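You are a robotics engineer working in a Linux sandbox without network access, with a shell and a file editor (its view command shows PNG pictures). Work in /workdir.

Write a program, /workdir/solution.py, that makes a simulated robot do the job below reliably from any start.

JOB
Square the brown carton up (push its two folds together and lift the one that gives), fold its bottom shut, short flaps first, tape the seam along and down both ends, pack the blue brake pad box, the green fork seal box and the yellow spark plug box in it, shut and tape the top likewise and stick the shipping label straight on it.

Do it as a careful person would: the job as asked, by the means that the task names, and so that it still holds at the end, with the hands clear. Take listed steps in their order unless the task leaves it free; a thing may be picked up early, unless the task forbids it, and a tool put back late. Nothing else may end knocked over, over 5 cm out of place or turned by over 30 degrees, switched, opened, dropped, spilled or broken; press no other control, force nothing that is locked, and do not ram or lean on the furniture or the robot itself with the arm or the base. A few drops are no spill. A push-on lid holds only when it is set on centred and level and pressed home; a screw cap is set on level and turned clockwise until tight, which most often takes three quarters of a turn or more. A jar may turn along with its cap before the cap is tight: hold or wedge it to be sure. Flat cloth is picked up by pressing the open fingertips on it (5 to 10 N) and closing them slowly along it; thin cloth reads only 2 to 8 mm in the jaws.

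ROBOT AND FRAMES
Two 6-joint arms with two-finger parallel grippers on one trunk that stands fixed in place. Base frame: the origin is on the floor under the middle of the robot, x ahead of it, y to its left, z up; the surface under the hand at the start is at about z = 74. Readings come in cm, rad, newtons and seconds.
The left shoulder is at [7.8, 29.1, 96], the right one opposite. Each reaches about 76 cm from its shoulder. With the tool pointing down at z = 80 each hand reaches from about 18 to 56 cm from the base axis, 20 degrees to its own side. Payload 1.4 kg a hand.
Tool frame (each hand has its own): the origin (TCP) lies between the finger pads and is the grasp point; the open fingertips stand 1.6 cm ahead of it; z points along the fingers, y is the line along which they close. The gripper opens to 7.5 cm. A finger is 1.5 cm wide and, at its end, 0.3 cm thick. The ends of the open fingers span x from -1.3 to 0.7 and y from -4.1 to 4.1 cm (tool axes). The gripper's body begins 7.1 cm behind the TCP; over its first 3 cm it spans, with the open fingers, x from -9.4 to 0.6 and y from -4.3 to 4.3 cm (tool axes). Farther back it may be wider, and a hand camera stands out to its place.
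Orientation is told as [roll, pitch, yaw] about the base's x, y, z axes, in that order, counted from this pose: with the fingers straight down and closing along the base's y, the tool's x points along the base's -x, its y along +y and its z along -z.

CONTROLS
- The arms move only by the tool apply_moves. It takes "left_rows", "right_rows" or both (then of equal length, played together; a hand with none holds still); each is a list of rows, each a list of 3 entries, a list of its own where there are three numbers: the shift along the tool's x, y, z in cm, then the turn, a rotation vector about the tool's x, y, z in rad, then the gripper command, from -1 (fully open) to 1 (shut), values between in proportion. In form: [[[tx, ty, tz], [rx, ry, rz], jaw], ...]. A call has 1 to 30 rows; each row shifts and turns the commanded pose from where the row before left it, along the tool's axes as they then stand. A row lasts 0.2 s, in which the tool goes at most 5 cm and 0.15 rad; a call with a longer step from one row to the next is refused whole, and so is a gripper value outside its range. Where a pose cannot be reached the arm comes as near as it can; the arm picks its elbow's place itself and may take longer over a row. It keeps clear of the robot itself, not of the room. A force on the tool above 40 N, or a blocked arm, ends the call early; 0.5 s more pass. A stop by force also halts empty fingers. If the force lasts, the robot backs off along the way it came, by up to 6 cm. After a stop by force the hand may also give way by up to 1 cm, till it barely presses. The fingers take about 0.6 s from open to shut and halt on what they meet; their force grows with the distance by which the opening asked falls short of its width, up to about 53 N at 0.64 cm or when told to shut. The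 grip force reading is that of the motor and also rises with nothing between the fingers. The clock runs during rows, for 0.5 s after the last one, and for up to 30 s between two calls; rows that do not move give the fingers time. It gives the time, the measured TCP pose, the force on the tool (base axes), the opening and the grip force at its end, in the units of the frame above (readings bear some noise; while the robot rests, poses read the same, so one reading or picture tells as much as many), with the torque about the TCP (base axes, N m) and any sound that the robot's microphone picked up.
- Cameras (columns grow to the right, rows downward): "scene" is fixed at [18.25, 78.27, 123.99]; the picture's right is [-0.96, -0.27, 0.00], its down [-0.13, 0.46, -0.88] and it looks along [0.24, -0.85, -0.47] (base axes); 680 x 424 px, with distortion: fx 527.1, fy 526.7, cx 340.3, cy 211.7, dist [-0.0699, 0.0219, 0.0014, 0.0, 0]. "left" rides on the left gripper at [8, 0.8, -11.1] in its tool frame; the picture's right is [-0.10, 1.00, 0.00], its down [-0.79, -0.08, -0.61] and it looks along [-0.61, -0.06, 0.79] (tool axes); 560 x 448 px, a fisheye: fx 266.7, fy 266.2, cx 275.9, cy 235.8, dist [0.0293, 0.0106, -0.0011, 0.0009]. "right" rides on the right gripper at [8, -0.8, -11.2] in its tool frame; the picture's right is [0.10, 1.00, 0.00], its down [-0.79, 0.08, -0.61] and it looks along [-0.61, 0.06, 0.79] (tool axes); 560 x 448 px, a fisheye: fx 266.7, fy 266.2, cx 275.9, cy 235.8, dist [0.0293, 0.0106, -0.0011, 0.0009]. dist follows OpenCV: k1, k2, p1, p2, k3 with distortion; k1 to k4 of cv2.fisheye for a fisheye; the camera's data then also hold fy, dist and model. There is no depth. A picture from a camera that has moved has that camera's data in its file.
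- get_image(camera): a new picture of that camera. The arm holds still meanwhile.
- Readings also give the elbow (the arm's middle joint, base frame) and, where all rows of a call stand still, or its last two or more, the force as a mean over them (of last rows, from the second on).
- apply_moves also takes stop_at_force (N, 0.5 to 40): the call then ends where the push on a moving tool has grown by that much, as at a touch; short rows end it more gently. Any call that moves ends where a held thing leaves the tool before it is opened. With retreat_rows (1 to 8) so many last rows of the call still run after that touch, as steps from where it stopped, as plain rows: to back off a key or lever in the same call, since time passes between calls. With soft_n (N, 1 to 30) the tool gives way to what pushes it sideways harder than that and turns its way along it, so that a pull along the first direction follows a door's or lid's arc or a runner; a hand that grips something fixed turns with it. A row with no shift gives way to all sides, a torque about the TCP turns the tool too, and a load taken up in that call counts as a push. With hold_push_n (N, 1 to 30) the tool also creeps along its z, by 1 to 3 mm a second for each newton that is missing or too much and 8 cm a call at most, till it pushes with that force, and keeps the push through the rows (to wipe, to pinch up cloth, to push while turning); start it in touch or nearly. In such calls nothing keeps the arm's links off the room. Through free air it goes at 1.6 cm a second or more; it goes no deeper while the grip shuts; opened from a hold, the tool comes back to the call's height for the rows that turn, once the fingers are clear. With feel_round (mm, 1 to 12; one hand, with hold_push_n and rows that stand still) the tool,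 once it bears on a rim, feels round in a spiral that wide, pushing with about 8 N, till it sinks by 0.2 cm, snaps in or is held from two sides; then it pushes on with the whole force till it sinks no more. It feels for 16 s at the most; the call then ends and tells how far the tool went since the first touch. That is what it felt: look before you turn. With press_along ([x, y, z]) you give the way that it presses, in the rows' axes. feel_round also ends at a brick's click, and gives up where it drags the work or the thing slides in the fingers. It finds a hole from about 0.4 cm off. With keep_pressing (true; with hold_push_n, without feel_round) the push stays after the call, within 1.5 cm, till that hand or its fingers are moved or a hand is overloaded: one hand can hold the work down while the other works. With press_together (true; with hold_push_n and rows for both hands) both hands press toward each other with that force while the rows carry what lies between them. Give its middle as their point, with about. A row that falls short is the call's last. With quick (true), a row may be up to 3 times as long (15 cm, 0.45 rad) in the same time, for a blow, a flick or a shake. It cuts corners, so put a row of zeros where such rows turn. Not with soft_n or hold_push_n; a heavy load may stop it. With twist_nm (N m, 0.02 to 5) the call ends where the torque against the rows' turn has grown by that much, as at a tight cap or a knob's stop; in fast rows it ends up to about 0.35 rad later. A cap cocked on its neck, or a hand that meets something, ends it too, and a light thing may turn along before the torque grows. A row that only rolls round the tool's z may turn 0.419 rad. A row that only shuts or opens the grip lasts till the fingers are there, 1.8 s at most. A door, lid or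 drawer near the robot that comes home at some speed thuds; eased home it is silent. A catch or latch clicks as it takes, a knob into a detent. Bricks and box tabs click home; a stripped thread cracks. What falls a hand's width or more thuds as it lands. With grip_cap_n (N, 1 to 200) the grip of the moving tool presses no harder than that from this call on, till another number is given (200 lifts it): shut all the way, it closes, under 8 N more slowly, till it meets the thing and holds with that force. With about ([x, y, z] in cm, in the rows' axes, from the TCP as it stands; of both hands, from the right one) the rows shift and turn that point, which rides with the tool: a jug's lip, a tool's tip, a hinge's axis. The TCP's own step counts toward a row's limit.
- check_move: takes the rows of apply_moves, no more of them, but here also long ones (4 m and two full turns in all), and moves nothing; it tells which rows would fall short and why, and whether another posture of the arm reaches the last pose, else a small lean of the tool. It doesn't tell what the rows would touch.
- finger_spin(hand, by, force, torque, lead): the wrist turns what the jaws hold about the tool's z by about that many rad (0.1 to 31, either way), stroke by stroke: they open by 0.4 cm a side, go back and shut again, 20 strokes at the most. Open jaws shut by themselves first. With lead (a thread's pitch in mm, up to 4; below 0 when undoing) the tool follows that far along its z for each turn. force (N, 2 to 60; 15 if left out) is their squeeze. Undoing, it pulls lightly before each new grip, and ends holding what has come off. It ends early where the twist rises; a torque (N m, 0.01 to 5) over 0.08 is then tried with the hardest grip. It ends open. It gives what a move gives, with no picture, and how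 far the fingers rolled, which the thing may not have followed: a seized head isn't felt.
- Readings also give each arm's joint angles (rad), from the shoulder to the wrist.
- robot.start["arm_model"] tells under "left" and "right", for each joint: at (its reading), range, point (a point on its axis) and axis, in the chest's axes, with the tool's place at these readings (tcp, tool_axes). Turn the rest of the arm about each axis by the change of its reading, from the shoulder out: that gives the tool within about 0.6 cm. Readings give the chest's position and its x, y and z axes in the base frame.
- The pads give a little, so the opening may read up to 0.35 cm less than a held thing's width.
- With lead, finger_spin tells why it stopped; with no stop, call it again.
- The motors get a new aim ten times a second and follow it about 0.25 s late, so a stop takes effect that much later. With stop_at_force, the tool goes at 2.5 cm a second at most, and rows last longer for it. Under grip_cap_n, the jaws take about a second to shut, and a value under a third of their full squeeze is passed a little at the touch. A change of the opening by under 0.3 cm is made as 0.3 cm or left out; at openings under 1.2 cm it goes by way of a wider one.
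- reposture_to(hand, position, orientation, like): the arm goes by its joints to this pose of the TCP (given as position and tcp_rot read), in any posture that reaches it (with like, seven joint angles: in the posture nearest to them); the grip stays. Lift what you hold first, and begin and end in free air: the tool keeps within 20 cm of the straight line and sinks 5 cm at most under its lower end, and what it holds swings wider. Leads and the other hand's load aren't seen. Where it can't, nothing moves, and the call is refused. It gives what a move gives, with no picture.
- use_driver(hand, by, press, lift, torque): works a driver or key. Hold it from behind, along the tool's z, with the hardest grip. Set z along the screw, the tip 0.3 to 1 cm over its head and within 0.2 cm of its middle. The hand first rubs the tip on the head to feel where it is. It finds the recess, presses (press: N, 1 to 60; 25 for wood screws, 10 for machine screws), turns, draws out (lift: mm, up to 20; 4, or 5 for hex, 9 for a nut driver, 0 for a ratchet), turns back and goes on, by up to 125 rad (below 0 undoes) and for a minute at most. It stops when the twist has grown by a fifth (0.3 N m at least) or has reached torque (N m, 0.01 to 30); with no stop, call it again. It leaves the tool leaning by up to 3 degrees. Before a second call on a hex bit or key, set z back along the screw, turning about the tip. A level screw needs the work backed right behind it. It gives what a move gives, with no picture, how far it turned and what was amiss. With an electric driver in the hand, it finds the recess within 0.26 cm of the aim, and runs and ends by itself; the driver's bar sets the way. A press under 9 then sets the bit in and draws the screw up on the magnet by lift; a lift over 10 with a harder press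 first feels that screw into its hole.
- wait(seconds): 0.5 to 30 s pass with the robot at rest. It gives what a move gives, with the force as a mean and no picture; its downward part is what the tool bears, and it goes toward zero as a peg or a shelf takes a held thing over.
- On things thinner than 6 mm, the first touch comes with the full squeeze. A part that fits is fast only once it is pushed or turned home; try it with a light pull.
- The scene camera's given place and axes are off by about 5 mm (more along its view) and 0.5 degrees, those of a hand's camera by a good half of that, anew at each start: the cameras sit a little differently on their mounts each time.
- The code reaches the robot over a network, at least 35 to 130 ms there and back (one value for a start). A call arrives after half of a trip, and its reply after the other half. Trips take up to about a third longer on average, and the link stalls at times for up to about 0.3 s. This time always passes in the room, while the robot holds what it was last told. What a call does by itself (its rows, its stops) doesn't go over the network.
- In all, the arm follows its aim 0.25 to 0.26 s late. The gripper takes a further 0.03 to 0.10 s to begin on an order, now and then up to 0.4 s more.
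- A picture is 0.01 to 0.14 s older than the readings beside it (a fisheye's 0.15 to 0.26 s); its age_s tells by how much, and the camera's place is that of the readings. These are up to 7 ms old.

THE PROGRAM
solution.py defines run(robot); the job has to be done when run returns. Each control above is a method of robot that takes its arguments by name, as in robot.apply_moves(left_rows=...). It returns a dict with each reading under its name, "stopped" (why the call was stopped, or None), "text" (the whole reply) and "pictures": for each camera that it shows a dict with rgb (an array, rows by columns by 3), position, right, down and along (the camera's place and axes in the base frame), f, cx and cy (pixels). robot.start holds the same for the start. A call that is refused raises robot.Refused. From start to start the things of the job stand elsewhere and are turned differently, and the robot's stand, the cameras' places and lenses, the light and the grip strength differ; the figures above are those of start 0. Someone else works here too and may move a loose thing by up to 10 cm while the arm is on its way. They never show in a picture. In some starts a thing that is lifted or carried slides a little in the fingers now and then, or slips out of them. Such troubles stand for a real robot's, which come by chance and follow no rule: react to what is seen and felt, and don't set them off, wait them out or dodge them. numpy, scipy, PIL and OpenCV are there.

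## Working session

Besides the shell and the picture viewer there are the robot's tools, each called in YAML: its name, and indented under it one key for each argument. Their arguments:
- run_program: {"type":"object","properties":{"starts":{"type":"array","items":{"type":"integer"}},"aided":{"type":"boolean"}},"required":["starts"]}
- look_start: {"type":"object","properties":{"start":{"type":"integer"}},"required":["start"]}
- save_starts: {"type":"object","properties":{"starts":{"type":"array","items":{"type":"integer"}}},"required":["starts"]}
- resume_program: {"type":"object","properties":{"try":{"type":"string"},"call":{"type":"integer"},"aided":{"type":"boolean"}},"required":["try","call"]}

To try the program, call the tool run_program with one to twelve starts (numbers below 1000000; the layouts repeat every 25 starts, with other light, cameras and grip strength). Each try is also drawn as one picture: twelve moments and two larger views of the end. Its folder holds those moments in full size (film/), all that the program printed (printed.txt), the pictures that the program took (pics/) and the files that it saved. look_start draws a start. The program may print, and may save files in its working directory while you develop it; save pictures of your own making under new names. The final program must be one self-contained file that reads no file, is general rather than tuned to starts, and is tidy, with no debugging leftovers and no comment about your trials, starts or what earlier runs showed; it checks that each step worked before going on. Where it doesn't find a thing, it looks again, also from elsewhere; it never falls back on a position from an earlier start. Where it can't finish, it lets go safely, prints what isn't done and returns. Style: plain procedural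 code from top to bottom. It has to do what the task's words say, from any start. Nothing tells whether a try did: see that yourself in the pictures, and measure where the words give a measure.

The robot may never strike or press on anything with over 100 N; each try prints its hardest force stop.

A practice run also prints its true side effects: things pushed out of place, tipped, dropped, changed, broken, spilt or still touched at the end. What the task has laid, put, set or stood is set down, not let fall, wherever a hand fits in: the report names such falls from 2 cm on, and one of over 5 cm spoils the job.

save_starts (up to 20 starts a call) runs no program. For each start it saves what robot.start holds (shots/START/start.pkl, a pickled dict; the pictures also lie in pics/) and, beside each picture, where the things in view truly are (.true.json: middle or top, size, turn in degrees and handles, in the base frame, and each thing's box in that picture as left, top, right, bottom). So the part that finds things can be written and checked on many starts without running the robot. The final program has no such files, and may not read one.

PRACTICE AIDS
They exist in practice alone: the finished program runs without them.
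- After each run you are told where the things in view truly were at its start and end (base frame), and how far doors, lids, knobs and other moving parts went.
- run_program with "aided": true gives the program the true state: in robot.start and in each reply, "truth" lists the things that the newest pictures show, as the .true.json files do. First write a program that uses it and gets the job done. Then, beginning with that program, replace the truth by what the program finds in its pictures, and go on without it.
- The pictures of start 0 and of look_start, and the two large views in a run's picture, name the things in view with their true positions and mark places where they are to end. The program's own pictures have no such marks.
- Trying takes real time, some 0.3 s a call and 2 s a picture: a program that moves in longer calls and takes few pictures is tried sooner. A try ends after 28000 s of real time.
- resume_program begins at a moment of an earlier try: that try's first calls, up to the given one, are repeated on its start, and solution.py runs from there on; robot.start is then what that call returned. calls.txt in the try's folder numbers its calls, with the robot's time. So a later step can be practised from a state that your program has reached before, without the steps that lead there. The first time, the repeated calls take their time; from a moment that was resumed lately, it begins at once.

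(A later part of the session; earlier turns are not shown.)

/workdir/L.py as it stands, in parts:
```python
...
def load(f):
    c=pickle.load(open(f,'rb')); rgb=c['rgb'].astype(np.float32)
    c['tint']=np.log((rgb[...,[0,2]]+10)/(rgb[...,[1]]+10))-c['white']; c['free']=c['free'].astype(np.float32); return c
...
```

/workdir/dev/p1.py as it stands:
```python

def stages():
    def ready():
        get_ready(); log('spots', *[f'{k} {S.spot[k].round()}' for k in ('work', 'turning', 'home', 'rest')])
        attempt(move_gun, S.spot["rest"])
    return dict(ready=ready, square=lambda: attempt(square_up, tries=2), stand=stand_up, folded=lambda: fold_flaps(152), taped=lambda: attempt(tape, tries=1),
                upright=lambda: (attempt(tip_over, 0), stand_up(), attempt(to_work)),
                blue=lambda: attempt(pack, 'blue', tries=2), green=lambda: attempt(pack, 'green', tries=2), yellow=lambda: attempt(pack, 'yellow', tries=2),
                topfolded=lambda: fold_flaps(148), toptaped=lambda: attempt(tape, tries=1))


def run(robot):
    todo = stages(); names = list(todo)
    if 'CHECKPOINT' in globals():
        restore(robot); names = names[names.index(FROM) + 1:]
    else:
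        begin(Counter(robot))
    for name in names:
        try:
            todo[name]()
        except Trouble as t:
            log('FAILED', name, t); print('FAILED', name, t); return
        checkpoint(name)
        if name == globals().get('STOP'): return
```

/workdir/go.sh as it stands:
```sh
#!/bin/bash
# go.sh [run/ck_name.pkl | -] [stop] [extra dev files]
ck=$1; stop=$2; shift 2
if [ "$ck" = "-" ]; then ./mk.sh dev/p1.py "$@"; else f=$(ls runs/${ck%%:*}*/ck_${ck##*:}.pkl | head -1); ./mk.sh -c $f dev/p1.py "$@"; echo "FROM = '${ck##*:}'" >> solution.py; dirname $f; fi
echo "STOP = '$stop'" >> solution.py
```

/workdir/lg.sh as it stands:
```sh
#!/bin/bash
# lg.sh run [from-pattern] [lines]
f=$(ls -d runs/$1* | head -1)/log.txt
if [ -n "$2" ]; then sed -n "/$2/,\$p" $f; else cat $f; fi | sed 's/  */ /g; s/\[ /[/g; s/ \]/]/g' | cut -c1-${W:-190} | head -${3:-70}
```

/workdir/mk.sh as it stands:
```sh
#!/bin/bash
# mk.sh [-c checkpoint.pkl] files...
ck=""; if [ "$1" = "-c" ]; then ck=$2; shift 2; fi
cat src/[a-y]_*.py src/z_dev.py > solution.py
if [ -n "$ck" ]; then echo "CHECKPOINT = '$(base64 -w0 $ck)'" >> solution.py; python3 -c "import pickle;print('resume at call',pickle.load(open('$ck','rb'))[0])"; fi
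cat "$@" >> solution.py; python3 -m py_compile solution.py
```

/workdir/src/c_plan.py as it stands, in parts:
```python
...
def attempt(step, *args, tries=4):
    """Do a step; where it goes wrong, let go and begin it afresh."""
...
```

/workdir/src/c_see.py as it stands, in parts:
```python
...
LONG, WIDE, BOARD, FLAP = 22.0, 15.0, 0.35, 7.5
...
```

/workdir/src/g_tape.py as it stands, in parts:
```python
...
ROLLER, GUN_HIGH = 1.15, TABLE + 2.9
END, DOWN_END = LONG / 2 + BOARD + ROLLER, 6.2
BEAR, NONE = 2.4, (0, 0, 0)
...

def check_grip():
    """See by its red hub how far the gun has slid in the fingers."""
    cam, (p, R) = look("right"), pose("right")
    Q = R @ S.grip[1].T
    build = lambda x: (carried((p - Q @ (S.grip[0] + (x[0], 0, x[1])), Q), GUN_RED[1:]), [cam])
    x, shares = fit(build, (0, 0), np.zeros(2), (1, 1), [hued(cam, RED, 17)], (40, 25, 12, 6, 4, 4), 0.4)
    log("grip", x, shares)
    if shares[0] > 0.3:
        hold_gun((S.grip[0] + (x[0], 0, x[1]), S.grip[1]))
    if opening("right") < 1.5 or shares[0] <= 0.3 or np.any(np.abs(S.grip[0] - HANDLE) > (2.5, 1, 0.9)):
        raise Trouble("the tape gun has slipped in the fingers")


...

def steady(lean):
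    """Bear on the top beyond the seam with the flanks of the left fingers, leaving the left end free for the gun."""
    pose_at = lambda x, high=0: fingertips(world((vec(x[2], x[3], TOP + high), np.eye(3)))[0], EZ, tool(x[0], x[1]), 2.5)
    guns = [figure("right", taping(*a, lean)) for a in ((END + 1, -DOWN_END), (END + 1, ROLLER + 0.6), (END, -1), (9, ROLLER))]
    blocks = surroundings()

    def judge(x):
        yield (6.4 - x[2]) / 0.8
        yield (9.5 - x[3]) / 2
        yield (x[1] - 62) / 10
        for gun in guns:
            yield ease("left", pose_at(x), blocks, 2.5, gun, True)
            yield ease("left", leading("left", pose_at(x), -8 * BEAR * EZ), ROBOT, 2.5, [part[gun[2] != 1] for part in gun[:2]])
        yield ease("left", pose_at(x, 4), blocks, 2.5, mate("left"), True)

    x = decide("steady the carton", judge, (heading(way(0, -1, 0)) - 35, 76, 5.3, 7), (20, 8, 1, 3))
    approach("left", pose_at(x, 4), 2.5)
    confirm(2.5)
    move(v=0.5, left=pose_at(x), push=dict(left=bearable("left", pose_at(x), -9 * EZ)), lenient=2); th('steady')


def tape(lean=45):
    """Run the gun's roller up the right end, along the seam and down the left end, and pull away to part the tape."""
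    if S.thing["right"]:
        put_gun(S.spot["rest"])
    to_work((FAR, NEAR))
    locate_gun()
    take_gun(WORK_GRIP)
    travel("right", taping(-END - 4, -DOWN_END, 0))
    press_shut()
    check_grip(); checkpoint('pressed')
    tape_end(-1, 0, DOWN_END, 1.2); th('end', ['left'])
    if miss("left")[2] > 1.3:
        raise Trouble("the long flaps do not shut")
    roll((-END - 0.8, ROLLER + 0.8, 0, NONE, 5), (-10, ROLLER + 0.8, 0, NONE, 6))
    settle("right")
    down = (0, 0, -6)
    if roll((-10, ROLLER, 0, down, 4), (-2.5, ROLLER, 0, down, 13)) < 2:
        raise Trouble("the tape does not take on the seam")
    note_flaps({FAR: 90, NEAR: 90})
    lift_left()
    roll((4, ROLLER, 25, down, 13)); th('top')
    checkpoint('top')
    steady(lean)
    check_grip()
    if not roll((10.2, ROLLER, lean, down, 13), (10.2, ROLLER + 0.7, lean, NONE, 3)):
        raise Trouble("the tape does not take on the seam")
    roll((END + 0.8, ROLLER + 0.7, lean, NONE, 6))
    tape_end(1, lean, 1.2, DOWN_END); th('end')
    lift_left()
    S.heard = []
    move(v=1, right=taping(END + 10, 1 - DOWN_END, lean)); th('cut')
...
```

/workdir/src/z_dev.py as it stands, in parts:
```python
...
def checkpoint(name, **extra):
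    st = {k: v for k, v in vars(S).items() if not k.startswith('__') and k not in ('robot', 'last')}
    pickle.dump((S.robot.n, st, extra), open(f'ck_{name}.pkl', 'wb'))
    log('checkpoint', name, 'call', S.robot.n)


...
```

```bash
cd /workdir; W=70 ./lg.sh 094; rm v/a.png; python3 -c "
import cv2,glob
im=cv2.imread(glob.glob('runs/094*/p_end.png')[0]); cv2.imwrite('v/a.png',cv2.resize(im,None,fx=2,fy=2,interpolation=cv2.INTER_CUBIC))"
```

```text
-- 3.4 5.5
roll (-13.3, -3.4, 0) [0.37 0.27 0.28] [2. -4. -4.] [0.05 -0.24 0.42] 
 !! 885 ['8.5/13', '4.9/13'] heard: rip
roll (-12.5, -3.4, 0) [0.18 -0.32 0.16] [2. -9. -4.] [0.05 -0.24 0.39]
roll (-12.5, -2.9, 0) [0.06 -0.22 0.01] [1. -5. -6.] [0.01 -0.24 0.4] 
roll (-12.5, -2.4, 0) [0.1 -0.2 -0.11] [0. -7. -6.] [0.01 -0.24 0.39] 
 !! 888 ['8.5/13', '5.2/13'] heard: rip
roll (-12.5, -1.9, 0) [0.07 -0.21 -0.16] [-0. -7. -7.] [0. -0.23 0.38]
roll (-13.3, -1.5, 0) [-0.32 0.35 0.02] [-1. 2. -5.] [0.01 -0.24 0.38]
 !! 890 ['8.5/13', '2.7/6'] heard: snap
-- 7.5 5.5
roll (-13.3, -7.5, 0) [-0.02 0.6 -0.1] [2. -4. -4.] [0.01 -0.24 0.4] [
 !! 893 ['8.5/13', '4.7/13'] heard: rip
roll (-12.5, -7.5, 0) [0.31 -0.3 0.12] [2. -8. -4.] [0.01 -0.24 0.38] 
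roll (-12.5, -7.0, 0) [0.29 -0.2 -0.03] [0. -6. -7.] [0.01 -0.23 0.38]
 !! 895 ['8.5/13', '4.8/13'] heard: rip
roll (-12.5, -6.5, 0) [0.27 -0.17 -0.08] [-0. -7. -7.] [0.02 -0.2 0.38
roll (-12.5, -6.0, 0) [0.23 -0.16 -0.] [0. -7. -7.] [0.02 -0.2 0.38] [
roll (-12.5, -5.5, 0) [0.25 -0.16 -0.11] [1. -6. -8.] [0.02 -0.2 0.39]
 !! 898 ['8.5/13', '4.9/13'] heard: snap, rip
roll (-12.5, -5.0, 0) [0.24 -0.17 -0.02] [1. -7. -6.] [0.02 -0.2 0.38]
roll (-12.5, -4.5, 0) [0.21 -0.16 -0.1] [-0. -6. -8.] [0.03 -0.19 0.38
 !! 900 ['8.5/13', '5.0/13'] heard: rip
roll (-12.5, -4.0, 0) [0.22 -0.17 -0.06] [0. -6. -6.] [0.02 -0.2 0.38]
roll (-12.5, -3.5, 0) [0.19 -0.14 -0.1] [1. -6. -6.] [0. -0.19 0.39] [
roll (-13.3, -3, 0) [-0.38 0.4 -0.18] [-2. 4. -5.] [0.01 -0.19 0.38] [
 !! 903 ['8.5/13', '2.7/6'] heard: snap
-- 6.2 4
roll (-13.3, -6.2, 0) [-0.26 0.84 -0.2] [2. -3. -4.] [0.01 -0.2 0.4] [
 !! 906 ['8.5/13', '3.7/8'] heard: rip
roll (-12.5, -6.2, 0) [0.33 -0.21 0.1] [2. -6. -5.] [0.02 -0.2 0.38] [
roll (-12.5, -5.7, 0) [0.34 -0.17 -0.07] [0. -4. -7.] [0.01 -0.19 0.38
 !! 908 ['8.5/13', '4.0/8'] heard: snap, rip
roll (-12.5, -5.2, 0) [0.3 -0.17 0.14] [0. -4. -7.] [0.02 -0.19 0.39] 
roll (-12.5, -4.7, 0) [0.25 -0.16 -0.13] [0. -5. -7.] [0. -0.19 0.38] 
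 !! 910 ['8.5/13', '4.1/8'] heard: rip
roll (-12.5, -4.2, 0) [0.23 -0.16 -0.01] [1. -4. -7.] [0.01 -0.19 0.38
roll (-13.3, -4, 0) [-0.29 0.13 0.04] [-2. 4. -5.] [0.01 -0.2 0.38] [5
 !! 912 ['8.5/13', '2.6/6'] heard: snap
put #920 [52.3, -17.7, 79.2] -56.0 90 bb=90 bt=53 rt=89 rw=88 R[37.2 -
```

View /workdir/v/a.png

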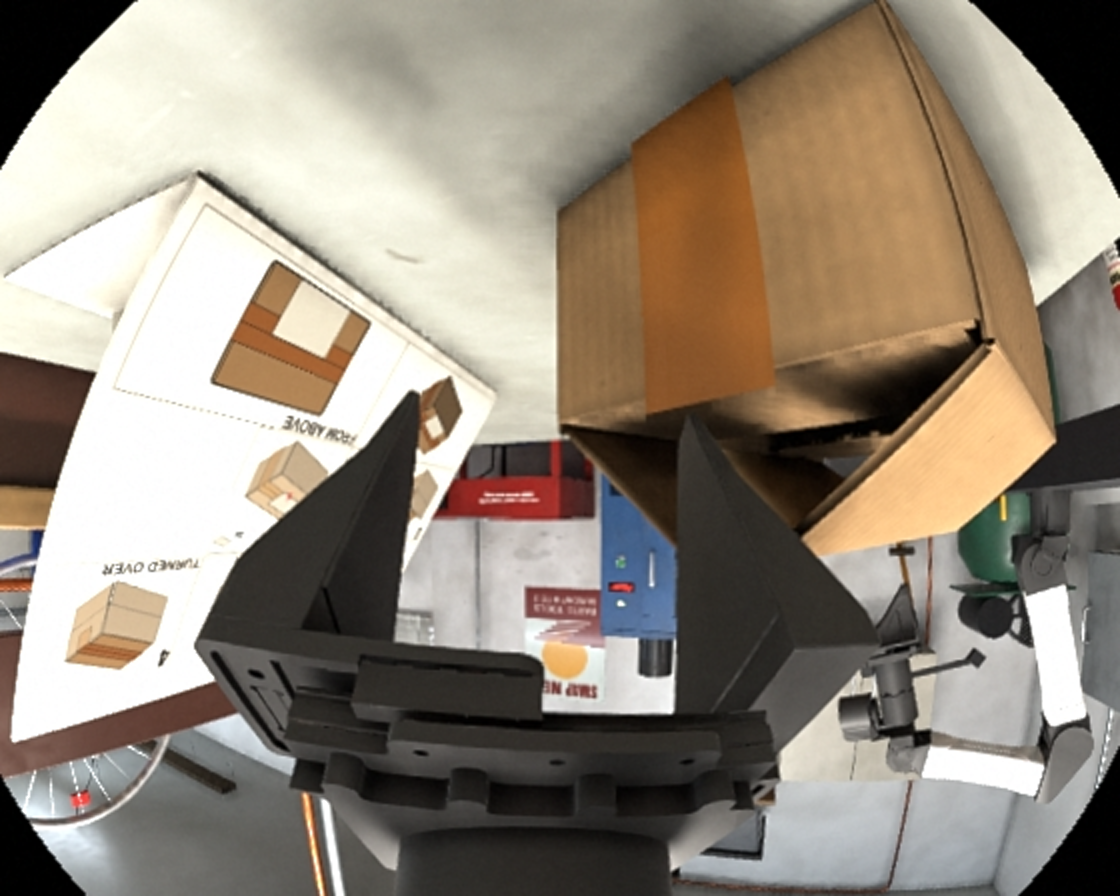

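```bash
cd /workdir; python3 - <<'E'
p='src/g_tape.py'; s=open(p).read()
s=s.replace("END, DOWN_END = LONG / 2 + BOARD + ROLLER, 6.2","END = LONG / 2 + BOARD + ROLLER")
s=s.replace("def steady(lean):","def steady(tail, lean):").replace("((END + 1, -DOWN_END),","((END + 1, -tail),").replace("    steady(lean)","    steady(tail, lean)")
s=s.replace("def tape(lean=45):","def tape(tail, lean=45):").replace("DOWN_END","tail")
s=s.replace("    check_grip(); checkpoint('pressed')","    check_grip()").replace("    checkpoint('top')\n","")
open(p,'w').write(s)
p='dev/p1.py'; s=open(p).read()
s=s.replace("taped=lambda: attempt(tape, tries=1),\n","taped=lambda: attempt(tape, 5.8, tries=1),\n").replace("toptaped=lambda: attempt(tape, tries=1)","toptaped=lambda: attempt(tape, 4.85, tries=1)")
open(p,'w').write(s)
E
./go.sh 092:topfolded toptaped
```

```text
resume at call 846
runs/092_start1
```

resume_program:
  try: "092_start1"
  call: 846
  aided: true

```text
start 1: the program ran to its end; ended at 1676 s after 75 calls; force stops 0; side effects: none; picture: runs/095_start1/film.png
truly, at the start (base frame, cm): brown carton middle [48.0, -12.0, 74.2], turned -90.0 degrees; blue brake pad box middle [46.6, 25.2, 75.8], turned -9.0 degrees; brown carton inside top [43.5, -12.0, 81.8], turned -90.0 degrees; green fork seal box middle [43.9, 10.5, 75.7], turned -10.0 degrees; yellow spark plug box middle [45.8, 17.7, 75.7], turned -8.0 degrees; shipping label middle [59.9, 13.0, 81.5], turned -90.0 degrees; brown carton left bottom flap middle [39.5, -8.5, 74.8], turned to 0.0 degrees (shut 90.0, open 0.0); brown carton front bottom flap middle [39.1, -12.0, 74.2], turned to 0.0 degrees (shut 90.0, open 0.0); brown carton left wall middle [48.0, -8.5, 74.8], turned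 to 2.0 degrees (shut 90.0, open 0.0); brown carton back bottom flap middle [39.1, -27.0, 75.1], turned to 0.0 degrees (shut 90.0, open 0.0); brown carton right bottom flap middle [39.5, -30.5, 74.4], turned to -0.0 degrees (shut 90.0, open 0.0); brown carton back wall middle [48.0, -27.0, 75.1], turned to 178.0 degrees (shut 90.0, open 0.0); brown carton left top flap middle [56.5, -8.5, 74.8], turned to 0.0 degrees (shut 90.0, open 0.0); brown carton front top flap middle [56.9, -12.0, 74.2], turned to 0.0 degrees (shut 90.0, open 0.0); brown carton right wall middle [48.0, -30.5, 74.4], turned to 2.0 degrees (shut 90.0, open 0.0); brown carton back top flap middle [56.9, -27.0, 75.1], turned to 0.0 degrees (shut 90.0, open 0.0)
truly, at the end (base frame, cm): brown carton middle [52.3, -17.7, 79.2], turned -56.0 degrees; shipping label middle [59.9, 13.0, 81.5], turned -90.0 degrees; brown carton left top flap middle [42.0, -16.0, 83.9], turned to 90.3 degrees (shut 90.0, open 0.0); brown carton back top flap middle [43.0, -24.5, 84.3], turned to 90.2 degrees (shut 90.0, open 0.0); brown carton back wall middle [39.8, -26.6, 79.2], turned to 91.5 degrees (shut 90.0, open 0.0); brown carton left wall middle [39.8, -12.9, 79.2], turned to 88.5 degrees (shut 90.0, open 0.0); brown carton front top flap middle [49.2, -19.9, 84.3], turned to 90.3 degrees (shut 90.0, open 0.0); brown carton right top flap middle [50.1, -28.3, 83.9], turned to 90.0 degrees (shut 90.0, open 0.0); brown carton back bottom flap middle [43.0, -24.5, 74.2], turned to 90.0 degrees (shut 90.0, open 0.0); brown carton right wall middle [52.3, -31.4, 79.2], turned to 88.5 degrees (shut 90.0, open 0.0); red tape gun middle [41.9, -58.9, 76.9], turned 28.0 degrees; orange spares tray middle [45.4,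 17.8, 74.7], turned -99.0 degrees; label feeder middle [62.5, 13.0, 77.7], turned -90.0 degrees
truly, parts that move: brown carton left bottom flap turns from 90 (shut) to 0 (open) degrees: 0 at the start, 0 to 89.9 on the way, 89.7 at the end; brown carton front bottom flap turns from 90 (shut) to 0 (open) degrees: 0 at the start, 0 to 90.2 on the way, 90 at the end; brown carton left wall turns from 90 (shut) to 0 (open) degrees: 2 at the start, 2 to 88.6 on the way, 88.5 at the end; brown carton back bottom flap turns from 90 (shut) to 0 (open) degrees: 0 at the start, 0 to 90.2 on the way, 90 at the end; brown carton right bottom flap turns from 90 (shut) to 0 (open) degrees: -0 at the start, -0 to 89.9 on the way, 89.7 at the end; brown carton back wall turns from 90 (shut) to 0 (open) degrees: 178 at the start, 91.4 to 178 on the way, 91.5 at the end; brown carton left top flap turns from 90 (shut) to 0 (open) degrees: 0 at the start, 0 to 149.2 on the way, 90.3 at the end; brown carton front top flap turns from 90 (shut) to 0 (open) degrees: 0 at the start, 0 to 90.3 on the way, 90.3 at the end
```

```bash
cd /workdir; W=170 ./lg.sh 095; sed -n 40,200p src/e_carton.py; cat dev/e31.py
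```

```text
== tape 4.85
carton [-0.05 0.02 0.07 88.74 49.68 43.78] [0.97 0.57 0.8] [0.99 0.88 0.99] err [-0.09 -0.53 0.07] spread 0.01 sq 88.6
gun [55.06 -57.7 27.54] 0.67 0.79
gun again [-0.19 0.04 0.49] 0.8658536585365854
gun #865 [52.3, -17.7, 79.2] -56.0 90 bb=90 rb=90 bt=47 ft=48 lt=90 rt=89 lw=89 R[36.5 -64. 78.2] e[0. -0.2 -0.1] F[-1 0 -6] g2.2 d3.9/6
decide press the flaps shut [40.16] 1.0
carton [-0.05 0.26 0.27 87.81] [0.96 0.53 0.86] [0.99 0.85 1.] err [-0.14 -0.28 0.07] spread 0.08 sq 88.6
p2 #875 [52.3, -17.7, 79.2] -56.0 90 bb=90 rb=90 bt=73 ft=71 lt=90 rt=89 lw=89 L[43.1 -18.5 86.5] e[0. -0.2 0.4] F[-1 1 8] g6.0 d7.4/11
p3 #876 [52.3, -17.7, 79.2] -56.0 90 bb=90 rb=90 bt=90 ft=90 lt=90 rt=90 lw=89 L[43.1 -18.6 85.] e[0.1 -0.3 0.4] F[0 1 11] g4.5 d8.8/13
force [-0. -0. -8.16]
grip [0.11 -0.23] [0.61]
roll (-13.3, -4.85, 0) [0.2 0.53 0.08] [2. -4. -4.] [-0.13 -0.28 0.37] [52.3, -17.7, 79.2] 8.8/13
 !! 880 ['8.7/13', '3.9/4'] heard: rip, rip
roll (-12.5, -1.2, 0) [0.09 -0.09 -0.03] [0. -3. -7.] [-0.06 -0.27 0.34] [52.3, -17.7, 79.2] 8.7/13
roll (-13.3, -1.2, 0) [-0.29 0.31 0.] [-2. 5. -5.] [-0.04 -0.28 0.35] [52.3, -17.7, 79.2] 8.8/13
end #881 [52.3, -17.7, 79.2] -56.0 90 bb=90 rb=90 bt=90 ft=90 lt=90 rt=90 lw=89 L[43.2 -18.6 84.9] e[0.1 -0.3 0.4] F[-2 2 11] g4.5 d8.8/13
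roll (-10, 1.95, 0) [0.11 0.32 0.15] [2. -4. -3.] [-0.05 -0.28 0.35] [52.3, -17.7, 79.2] 8.8/13
 !! 884 ['8.7/13', '0.3/1'] heard: rip, rip, rip
roll (-2.5, 1.15, 0) [-0.08 -1.11 -0.04] [2. -3. 2.] [-0.08 -0.3 0.33] [52.3, -17.7, 79.2] 8.7/13
 !! 887 ['0.7/1', '0.2/0'] heard: rip
 !! 888 ['0.6/1', '1.0/2'] heard: rip, rip
roll (4, 1.15, 25) [-0.06 0.2 0.] [3. -1. 2.] [-0.01 0.16 0.23] [52.3, -17.7, 79.2] 0.6/1
top #888 [52.3, -17.7, 79.2] -56.0 90 bb=90 rb=90 bt=90 ft=90 lt=90 rt=90 lw=88 L[27.5 36.3 98.7] e[-0.1 0.1 0.2] F[1 0 2] g4.5 d0.6/1 R[42.1 -13.8 104.3] e[-0.2 0.2 -0.]
decide steady the carton [-96.93 76.33 5.57 6.12] 1.0
carton [-0.04 -0.25 -0.32 87.89] [1. 0.8 0.08] [0.97 0.99] err [-0.13 -0.6 0.07] spread 0.05 sq 88.5
steady #895 [52.3, -17.7, 79.2] -56.0 90 bb=90 fb=90 lb=90 bt=90 ft=90 lt=90 rt=90 lw=88 L[46.9 -14.7 85.2] e[-0.2 0.1 -0.1] F[-2 2 11] g2.4 d8.3/14 R[42. -13.8 104.3] e[
grip [-0.06 -0.09] [0.71]
 !! 897 ['8.4/15', '3.9/6'] heard: rip, rip
roll (10.2, 1.8499999999999999, 45) [-0.13 0.21 -0.16] [0. 0. -7.] [-0.15 -0.08 -0.15] [52.3, -17.7, 79.2] 8.4/15
roll (13.3, 1.8499999999999999, 45) [0.22 0.4 -0.08] [-2. -3. -4.] [-0.19 -0.09 -0.15] [52.3, -17.7, 79.2] 8.4/15
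roll (13.3, -1.2, 45) [0.17 0.41 0.22] [1. -0. -2.] [-0.21 -0.09 -0.15] [52.3, -17.7, 79.2] 8.4/15
 !! 903 ['8.4/15', '1.9/5'] heard: rip, rip
roll (12.5, -4.85, 45) [0.26 0.01 0.44] [-1. 3. -2.] [-0.21 -0.11 -0.16] [52.3, -17.7, 79.2] 8.4/15
roll (13.3, -4.85, 45) [0.16 0.19 0.14] [-1. -2. -4.] [-0.21 -0.11 -0.14] [52.3, -17.7, 79.2] 8.4/15
end #904 [52.3, -17.7, 79.2] -56.0 90 bb=90 fb=90 lb=90 bt=90 ft=90 lt=90 rt=90 lw=88 L[47. -15. 85.2] e[-0.1 -0.2 -0.1] F[0 0 10] g2.4 d8.4/15 R[33.7 -1.2 95.7] e[-0.1 0
 !! 908 ['0.8/1', '1.6/3'] heard: snap
cut #908 [52.3, -17.7, 79.2] -56.0 90 bb=90 fb=90 lb=90 bt=90 ft=90 lt=90 rt=90 lw=88 L[27.6 36.2 98.8] e[0. 0.1 0.3] F[2 0 2] g2.4 d0.8/1 R[28.3 6.6 96.8] e[-0.3 0.3 0.3
put #913 [52.3, -17.7, 79.2] -56.0 90 bb=90 bt=90 rt=90 rw=88 R[37.4 -63.5 75.2] e[0.2 0.2 0.2] F[0 1 3] g2.2 d1.5/2
carton [0. 0.08 0.11 88.22 93.21 89.16] [0.96 0.54 0.6] [0.99 0.96 0.97] err [-0.14 -0.51 0.07] spread 0.03 sq 88.5
checkpoint toptaped call 921
        return on((-near, -11.1 - out - WIDE * cos(angle), 0.45 + up + WIDE * sin(angle)), tool(0, x[0], 0, 30), vec(0.6, 0.95, 1.6))

    def nest_pose(x, angle, r=15.2, slid=0.0):
        Q = rot(EX, min(x[1], 90 - angle / 2))
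        ridge = vec(2 - near, -11 - slid - r * cos(angle), 0.5 + r * sin(angle))
        return on(ridge - Q @ EZ * (0.1 + 1.5 / math.tan(rad(angle / 2))), Q @ tool(0, x[0]), vec(0.6, 0, 1.6))

    slid_to = lambda slid, angle: lying(*within(base(), 0, -slid, 0)[:2], heading(base()[1][:, 0]), angle)
    room = lambda slid: clearance(filled([corners(b) for b in panels(slid_to(slid, 135), 135)[3:6]], 1.5), fixed).min()
    slid = next((d for d in range(12) if room(d) > 1.8), 12)
    free = lambda hand, gap, *goals: (ease(hand, goal, fixed, gap, touching=True) for goal in goals)
    xl = decide("hold the left fold", lambda x: free("left", 0, left_pose(x, 12), left_pose(x, 12, 5)), (15, 30), (15, 5))
    xs = decide("slide the carton", lambda x: free("left", 0, left_pose(x, 11 - slid, 1.8), left_pose(x, 11 - slid, 5)), xl, (15, 10))
    xr = decide("lift the right fold", lambda x: free("right", 1.3, right_pose(x, 2), right_pose(x, 2, 1, 3), right_pose(x, 62)), (8,), (10,))
    nest = functools.partial(nest_pose, decide("bend the walls", lambda x: free("right", 3, nest_pose(x, 68), nest_pose(x, 72, 15.2, slid), nest_pose(x, 80, 19, slid)), (28, 50), (10, 4)))
    make_room("left", left_pose(xl, 12, 5))
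    approach("left", left_pose(xl, 12, 4), 0)
    approach("right", right_pose(xr, start, 1, 3), 1.3)
    confirm()
    move(v=1, left=left_pose(xl, 12, 1.5), right=right_pose(xr, start, 1, 1.5))
    settle(*HANDS)
    down = 2.5 * (start < 5)
    pushes = lambda left, right: dict(left=base()[1] @ left, right=base()[1] @ right)
    move(v=0.4, left=left_pose(xl, 12), right=right_pose(xr, start, 0.9), push=pushes((0, 0, -4), (0, 0, -down)))
    move(v=0.3, left=left_pose(xl), right=right_pose(xr, start), push=pushes((0, -5, -4), (0, 5, -down))); th('in')
    if start < 8:
        move(n=4, left=left_pose(xl), right=right_pose(xr, start + 0.8), push=pushes((0, -14, -5), (0, 14, 0.4))); th('F')
        move(n=5, left=left_pose(xl), right=right_pose(xr, 8), push=pushes((0, -20, -5), (0, 20, 0.6))); th('a8')
    before = max(8, start)
    for angle, force in ((18, 18), (32, 13), (48, 9), (62, 6)):
        if angle > before:
            f = force * unit(vec(0, LONG + WIDE * cos(angle), -WIDE * sin(angle))) - 0.5 * EZ
            play(dict(left=[left_pose(xl)], right=[right_pose(xr, a) for a in np.linspace(before, angle, 7)[1:]]), pushes((0, -f[1], -5), f)); th('a%d' % angle)
            before = angle
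            if miss("right") @ base()[1][:, 1] > 3.5 or abs(miss("left")[1]) > 2.5:
                raise Trouble("a finger slipped off the carton's fold")
    move(n=8, right=nest(68), gap=dict(right=3), push=dict(right=base()[1] @ (0, 2, -3))); th('nest')
    move(n=4, left=left_pose(xl, 11.0, 1.8), right=nest(72), push=pushes((0, -2, 0), (0, 0, -4))); th('up')
    if slid:
        shares = np.linspace(0, 1, slid + 3)
        play(dict(left=[left_pose(xl + t * (xs - xl), 11 - t * slid, 1.8) for t in shares], right=[nest(72, slid=t * slid) for t in shares]),
             pushes((0, -4.5, 0), (0, 0.5, -4))); th('slid')

    def sweep(a, b, force):
        f = force * vec(0, cos(b), -sin(b)) + 1.5 * vec(0, sin(b), cos(b))
        play(dict(right=[nest(t, slid=slid) for t in np.linspace(a, b, int((b - a) / 3) + 2)[1:]]), dict(right=base()[1] @ f)); th('a%d' % b, ['right'])

    sweep(72, 78, 8)
    move(n=3, left=left_pose(xs, 14 - slid, 5), push=dict(left=np.zeros(3)))
    S.room["carton"] = panels(slid_to(slid, 90), 90)
    travel("left", PARK["left"])
    sweep(78, 95, 8)
    sweep(95, 118, 7)
    angle = 118
    while angle < 138 and where("right", vec(0, 0, 1.0))[2] > TABLE + 11.6:
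        sweep(angle, angle + 4, 6)
        angle += 4
    rest(8); th('held')
    play(dict(right=[nest(t, 15.2 + 0.06 * (angle - t), slid) for t in np.linspace(angle, 80, 18)]), dict(right=np.zeros(3)))
    move(v=2, right=nest(80, 19, slid)); th('free')
    note_carton(slid_to(slid, 86), (86, STRAIGHT, STRAIGHT))
    survey(squares=range(2, 136, 12))
    if not 74 < S.shape[0] < 106:
        raise Trouble("the carton does not stay square")


def free_place(x, y, yaw, deep):
    """x, y and heading of the carton at a place or to its right, clear of the tray and the feeder."""
    things = S.room["tray"] + S.room["feeder"]
    room = lambda y: clearance(filled([corners((vec(x, y, TABLE), rot(EZ, yaw), vec(11.4, deep / 2, 1)))], 1.5), things).min()
    return vec(x, next((y - d for d in range(14) if room(y - d) > 2.5), y - 14), yaw)


def stood(spot, tipped=0):
    """The carton's pose at x, y and heading, tipped by an angle about its length, away from the robot."""
    along = S.place[1][:, 1]
    return resting((vec(*spot[:2], 0), rot(EZ, spot[2] - heading(along)) @ rot(along, tipped) @ S.place[1]), S.shape)


def shift_carton(end, force=8.0):
    """Clamp the carton's end walls between the hands and take it to another pose.
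    It is clamped over its middle as it is to stand, so that its own weight turns it the same way as the hands do."""
    shape, up = S.shape, end[1].T @ EZ
    blocks = panels((np.zeros(3), np.eye(3)), *shape)
    middle = np.average([c for c, _, _ in blocks], axis=0, weights=[s[0] * s[1] for _, _, s in blocks])
    pivot = np.clip(middle + up * 5, -vec(3.6, 0, 5), vec(3.6, 0, 5)) * (1, 0, 1)
    turns = abs(S.place[1][2] @ up) < 0.7

    n = max(4, steps(S.place, end, 1.2, 4.5))
    share = np.r_[0, np.linspace(0, 1, n + 1), 1]
    stages = lambda: [S.place] + [shifted(resting(between(S.place, end, t), shape), EZ) for t in share[1:-1]] + [end]
    places = stages()
    normal = lambda hand, k: places[k][1][:, 1] * side_of(hand)

    def pose_at(hand, x, k, off=0.0):
        s, out = side_of(hand), normal(hand, k)
        R = tool(heading(s * out) - 90, x[0] + (x[1] - x[0]) * share[k], x[2], -s * x[3])
        return fingertips(within(places[k], *pivot) + out * (LONG / 2 + BOARD + off - pivot[2] / math.tan(rad(shape[0])) * s), out, R, OPEN)

    routes, fixed = {}, surroundings("carton")
    for hand in HANDS:
        def judge(x):
            yield (x[0] - x[1]) / 60 if turns else 2 - abs(x[0] - x[1]) / 8
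            for k, off in ((-1, 3), (0, 3), (-1, 0), (0, 0), (n // 2, 0), (n // 4, 0), (-n // 4, 0)):
                yield ease(hand, pose_at(hand, x, k, off), fixed + panels(places[k], *shape), OPEN, touching=True)
        routes[hand] = functools.partial(pose_at, hand, decide("clamp the carton", judge, (70, -10, 0, 25) if turns else (35, 35, 0, 25), (15, 20, 15, 10)))
    force = min(norm(bearable(h, routes[h](k), -force * normal(h, k))) for h in HANDS for k in (0, -1))
    squeeze = lambda k, f: {h: -f * normal(h, k) + 0.5 * EZ * (k not in (0, -1)) for h in HANDS}
    make_room("left", routes["left"](0, 3))
    for hand in HANDS:
        approach(hand, routes[hand](0, 3), OPEN, foremost(normal(hand, 0), routes[hand](0)[1], OPEN))
    confirm()
    places = stages()
    move(v=1, **{h: routes[h](0, 0.6) for h in HANDS})
    settle(*HANDS)
    move(v=0.3, n=4, **{h: routes[h](0) for h in HANDS}, push=squeeze(0, force), lenient=2); th('clamp'); log('force', force)
    play({h: line(routes[h](0), routes[h](1), 2) + [routes[h](k) for k in range(2, n // 2 + 2)] for h in HANDS}, squeeze(n // 2 + 1, force), lenient=2); th('half')
    note_carton(end, shape)
    play({h: [routes[h](k) for k in range(n // 2 + 2, n + 2)] for h in HANDS}, squeeze(-2, force), lenient=2); th('turned')
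    move(v=0.3, **{h: routes[h](-1) for h in HANDS}, push=squeeze(-1, force), lenient=2); th('down')
    move(n=4, **{h: routes[h](-1, 0.4) for h in HANDS}, push=squeeze(-1, 0))
    move(v=1, **{h: routes[h](-1, 3) for h in HANDS}); th('free')


def tip_over(wanted):
    """Give the carton a quarter turn, which leaves its x pointing as wanted: up (1), down (-1) or level (0)."""
    if abs(S.place[1][2, 0] - wanted) > 0.5:
        before = S.place
        try:
            survey()
            shift_carton(stood(S.spot["turning"], 90))
            survey()
        except Trouble:
            let_go()
            if S.place is not before and abs(S.place[1][2, 0] - wanted) < 0.5:
                note_carton(resting((S.place[0], rot(S.place[1][:, 1], -90) @ S.place[1]), S.shape), S.shape)
            raise


def stand_up():
    """Turn the lying carton onto the end that points away from the robot; from then on its x points up."""
    attempt(tip_over, -1)
    note_carton((S.place[0], S.place[1] @ rot(EY, 180)), (180 - S.shape[0], S.shape[2], S.shape[1]))


def to_work(loose=()):
    """Look at the standing carton, and take it to its place for work if it is not there."""
    survey(loose)
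    work = S.spot["work"]
    if norm(S.place[0][:2] - work[:2]) > 3 or abs(wrap(heading(S.place[1][:, 1]) - work[2])) > 9:
        shift_carton(stood(work))
        survey(loose)

def lab(tag, hands=HANDS):
    log(f'{tag:7s}#{S.robot.n}', *[f"{h[0].upper()}{where(h).round(1)} F{np.round(S.last[h + '_contact_force']).astype(int)} g{opening(h):.1f}" for h in hands],
        *[f"{np.array(t['centre']) - (0.2, 0.5, 0)} yaw {t['yaw']} tilt {t['tilt']} {t['foot_top_z']} { {k: v for k, v in t.items() if k not in ('name', 'centre', 'yaw', 'tilt', 'foot_top_z', 'box', 'size')} }" for k, t in truth().items() if k == 'shipping label'], truth().get('brown carton', {}).get('centre'))

def run(robot):
    restore(robot)
    place = standing(43.15, -16.84, 114, 12.6)
    along, far = place[1][:, 1], np.cross(place[1][:, 1], EZ)
    top = place[0] + 5.3 * EZ - 2.8 * far
    def pose_at(high, back, pitch=70):
        return at(top + along * (5.7 - 1.4 + back) + high * EZ, tool(heading(-along), pitch, -90), TIP)
    beside = figure('left', S.aim['left'])
    def press_at(x, a, high=0.0):
        return fingertips(top + a * along + high * EZ, EZ, tool(heading(along), x[0], x[1], x[2]), 3.0)
    x, e = choose(lambda x: (ease('right', press_at(x, a), surroundings(), 3.0, beside, True) for a in (-4.5, -1)), (20, 0, 0), (15, 20, 10)); log(x, e)
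    travel('right', press_at(x, -4, 3), 3.0); settle('right')
    S.push['right'] = (np.zeros(3), TIP)
    move(v=0.5, right=press_at(x, -4), push=dict(right=-8 * EZ)); lab('p1')
    move(v=0.5, right=press_at(x, -4, 1), push=dict(right=0 * EZ))
    move(v=1, right=press_at(x, -1, 1.5))
    move(v=0.5, right=press_at(x, -1), push=dict(right=-14 * EZ)); lab('p2'); shot('right', 'a_r')
    checkpoint('lab5')
    stay('left', gap=dict(left=1.2)); lab('open'); 
    for back in (0.7, 1.5, 2.2, 3, 4, 5):
        move(v=0.3, left=pose_at(0.7, back)); lab('b%.1f' % back)
        if back in (1.5, 3, 5): shot('right', 'b%d_r' % back); shot('left', 'b%d_l' % back)
    checkpoint('lab6')
```

```bash
cd /workdir; sed -n 4,60p dev/e29.py; sed -n 4,60p dev/e30.py; W=170 ./lg.sh 065; python3 - <<'E'
import json
for k in range(25):
    for c in ('left','scene'):
        T=[t for t in json.load(open(f'shots/{k}/pics/000_{c}.true.json'))['things'] if t['name'].startswith('shipping')]
        if T: print(k,T[0]['centre'][:2],T[0]['yaw']+90,end=' | '); break
E
```

```text
    for k, t in truth().items():
        if 'label' in k and 'feeder' not in k: log('     ', {a: b for a, b in t.items() if a not in ('box', 'name')})

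def run(robot):
    restore(robot)
    stay('left', 'right'); lab('start')
    log(list(truth()))
    place, sq = true_standing(5.3); log(place[0], sq)
    S.room['carton'] = panels(place, 90, (90,) * 4, (90,) * 4)
    S.room['feeder'] = [block((56.2, 68.5), (6.5, 18.5), (74, 81.5))]
    edge = vec(54.0, 12.5, 81.5)
    def pose_at(x, back=0.0):
        R = tool(0, x[0], roll)
        return at(edge + (1.4 - back) * EX, R, TIP)
    for roll in (90, -90):
        log(roll, [ease('left', pose_at([p]), surroundings('feeder'), 2.5) for p in (60, 70, 80, 90)], solve('left', pose_at([80])))
    roll = -90
    travel('right', (vec(45, -8, 100), tool(45, 35))); 
    travel('left', pose_at([80], 5), 3.0); settle('left'); lab('before'); shot('left', 'a_l'); shot('right', 'a_r'); shot('scene', 'a_s')
    move(v=1, left=pose_at([80])); settle('left'); lab('at'); shot('left', 'b_l'); shot('right', 'b_r')
    stay('left', n=6, gap=dict(left=0), grip_cap_n=200); stay('left'); lab('shut'); shot('left', 'c_l'); shot('right', 'c_r')
    checkpoint('lab2')
    for k in range(1, 6):
        move(v=0.5, left=shifted(pose_at([80], 2.5 * k), 0.3 * k * EZ)); lab('out%d' % k, ['left'])
        if k in (2, 5): shot('right', 'd%d_r' % k); shot('left', 'd%d_l' % k); shot('scene', 'd%d_s' % k)
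    move(v=1, left=shifted(S.aim['left'], 6 * EZ)); lab('up'); shot('right', 'e_r'); shot('scene', 'e_s'); shot('left', 'e_l')
    checkpoint('lab3')
        *[f"{np.array(t['centre']) - (0.2, 0.5, 0)} yaw {t['yaw']} tilt {t['tilt']} {t['foot_top_z']} { {k: v for k, v in t.items() if k not in ('name', 'centre', 'yaw', 'tilt', 'foot_top_z', 'box', 'size')} }" for k, t in truth().items() if k == 'shipping label'], truth().get('brown carton', {}).get('centre'))

def run(robot):
    restore(robot)
    place = standing(43.15, -16.84, 114, 12.6)
    S.room['carton'] = panels(place, 90, (0,) * 4, (90,) * 4)
    g = S.aim['left']
    for k, (b, u) in enumerate(((1, 1), (2.5, 3), (4, 6), (4, 10), (4, 16))):
        move(v=0.7, left=shifted(g, vec(-b, 0, u))); lab('lift%d' % k, ['left'])
    along, far = place[1][:, 1], np.cross(place[1][:, 1], EZ)
    top = place[0] + 5.3 * EZ - 2.8 * far
    log('target', top)
    def pose_at(high, back, pitch=70):
        return at(top + along * (5.7 - 1.4 + back) + high * EZ, tool(heading(-along), pitch, -90), TIP)
    travel('right', (vec(50, -38, 104), tool(30, 50, -50)))
    travel('left', pose_at(9, -2)); settle('left'); lab('over', ['left']); shot('right', 'a_r'); shot('left', 'a_l'); shot('scene', 'a_s')
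    checkpoint('lab3')
    for high in (6, 5, 4, 3, 2, 1, 0.5):
        move(v=0.5, left=pose_at(high, math.sqrt(9.9**2 - high**2) - 10)); lab('h%.1f' % high, ['left'])
    shot('right', 'b_r'); shot('left', 'b_l'); shot('scene', 'b_s')
    checkpoint('lab4')
    stay('left', gap=dict(left=1.2)); lab('open', ['left']); shot('left', 'c_l')
    for back in (0.7, 1.5, 3, 5):
        move(v=0.3, left=pose_at(0.9 + 0.2 * back, back)); lab('b%.1f' % back, ['left'])
    shot('right', 'd_r'); shot('left', 'd_l')
[18.5 0.02 -2.91] 1.0
p1 #339 L[38.9 -14.2 92.6] F[1 -1 2] g0.0 R[42.2 -20.6 92.1] F[0 1 7] g3.1 [40.2 -18.2 92.5] yaw -157.0 tilt 0 [91.9, 93.2] {} [36.4, -19.5, 86.6]
p2 #342 L[38.9 -14.2 92.6] F[1 -3 0] g0.0 R[40.8 -18. 92.2] F[2 0 17] g3.1 [40.2 -18.1 92.5] yaw -157.0 tilt 0 [91.8, 93.2] {} [36.4, -19.5, 86.6]
checkpoint lab5 call 343
open #344 L[38.9 -14.2 92.5] F[-1 -1 2] g1.1 R[40.8 -18. 92.1] F[2 -1 17] g3.1 [40.1 -18.1 92.2] yaw -157.0 tilt 0 [91.8, 92.6] {} [36.3, -19.5, 86.6]
b0.7 #345 L[38.5 -13.6 92.8] F[1 -3 -1] g1.1 R[40.8 -18. 92.1] F[2 0 16] g3.1 [40.1 -18.1 92.3] yaw -157.0 tilt 0 [91.8, 92.7] {} [36.3, -19.5, 86.6]
b1.5 #346 L[38.2 -12.8 92.5] F[2 -3 -1] g1.1 R[40.8 -18. 92.1] F[2 0 17] g3.1 [40.1 -18.1 92.1] yaw -157.0 tilt 0 [91.8, 92.4] {} [36.3, -19.5, 86.6]
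b2.2 #349 L[37.9 -12.1 92.5] F[1 -2 -1] g1.1 R[40.8 -18. 92.1] F[2 -1 17] g3.1 [40.1 -18.1 92.1] yaw -157.0 tilt 0 [91.8, 92.4] {} [36.3, -19.5, 86.6]
b3.0 #350 L[37.7 -11.4 92.4] F[1 -3 -1] g1.1 R[40.8 -18. 92.1] F[2 0 17] g3.1 [40.1 -18.1 92.1] yaw -157.0 tilt 0 [91.8, 92.3] {} [36.3, -19.5, 86.6]
b4.0 #353 L[37.2 -10.4 92.5] F[1 -3 -1] g1.1 R[40.8 -18. 92.1] F[1 0 17] g3.1 [40.1 -18.1 92.1] yaw -157.0 tilt 0 [91.8, 92.3] {} [36.3, -19.5, 86.6]
b5.0 #354 L[36.9 -9.6 92.4] F[2 -3 -1] g1.1 R[40.8 -18. 92.1] F[1 0 17] g3.1 [40.1 -18.1 92.] yaw -157.0 tilt 0 [91.8, 92.3] {} [36.3, -19.5, 86.6]
checkpoint lab6 call 356
0 [54.8, 21.4] 6.0 | 1 [59.9, 13.0] 0.0 | 2 [63.3, -2.6] 3.0 | 3 [64.0, 10.8] -16.0 | 4 [64.4, -3.4] 2.0 | 5 [54.1, -2.1] -10.0 | 6 [63.3, -4.3] -1.0 | 7 [63.1, 6.1] -17.0 | 8 [57.1, 6.7] 11.0 | 9 [58.4, 17.4] -3.0 | 10 [58.3, 1.6] 15.0 | 11 [52.9, 3.3] -22.0 | 12 [55.1, 20.9] -1.0 | 13 [58.4, 10.0] -2.0 | 14 [65.0, 8.0] 4.0 | 15 [62.2, 11.2] -19.0 | 16 [59.9, 14.9] 0.0 | 17 [57.9, -7.0] 1.0 | 18 [58.4, 14.0] -13.0 | 19 [58.6, 1.4] 12.0 | 20 [56.3, 10.3] -2.0 | 21 [65.0, 7.5] 0.0 | 22 [59.6, 12.7] -1.0 | 23 [59.8, 17.1] 3.0 | 24 [54.3, 16.4] 28.0 | 
```

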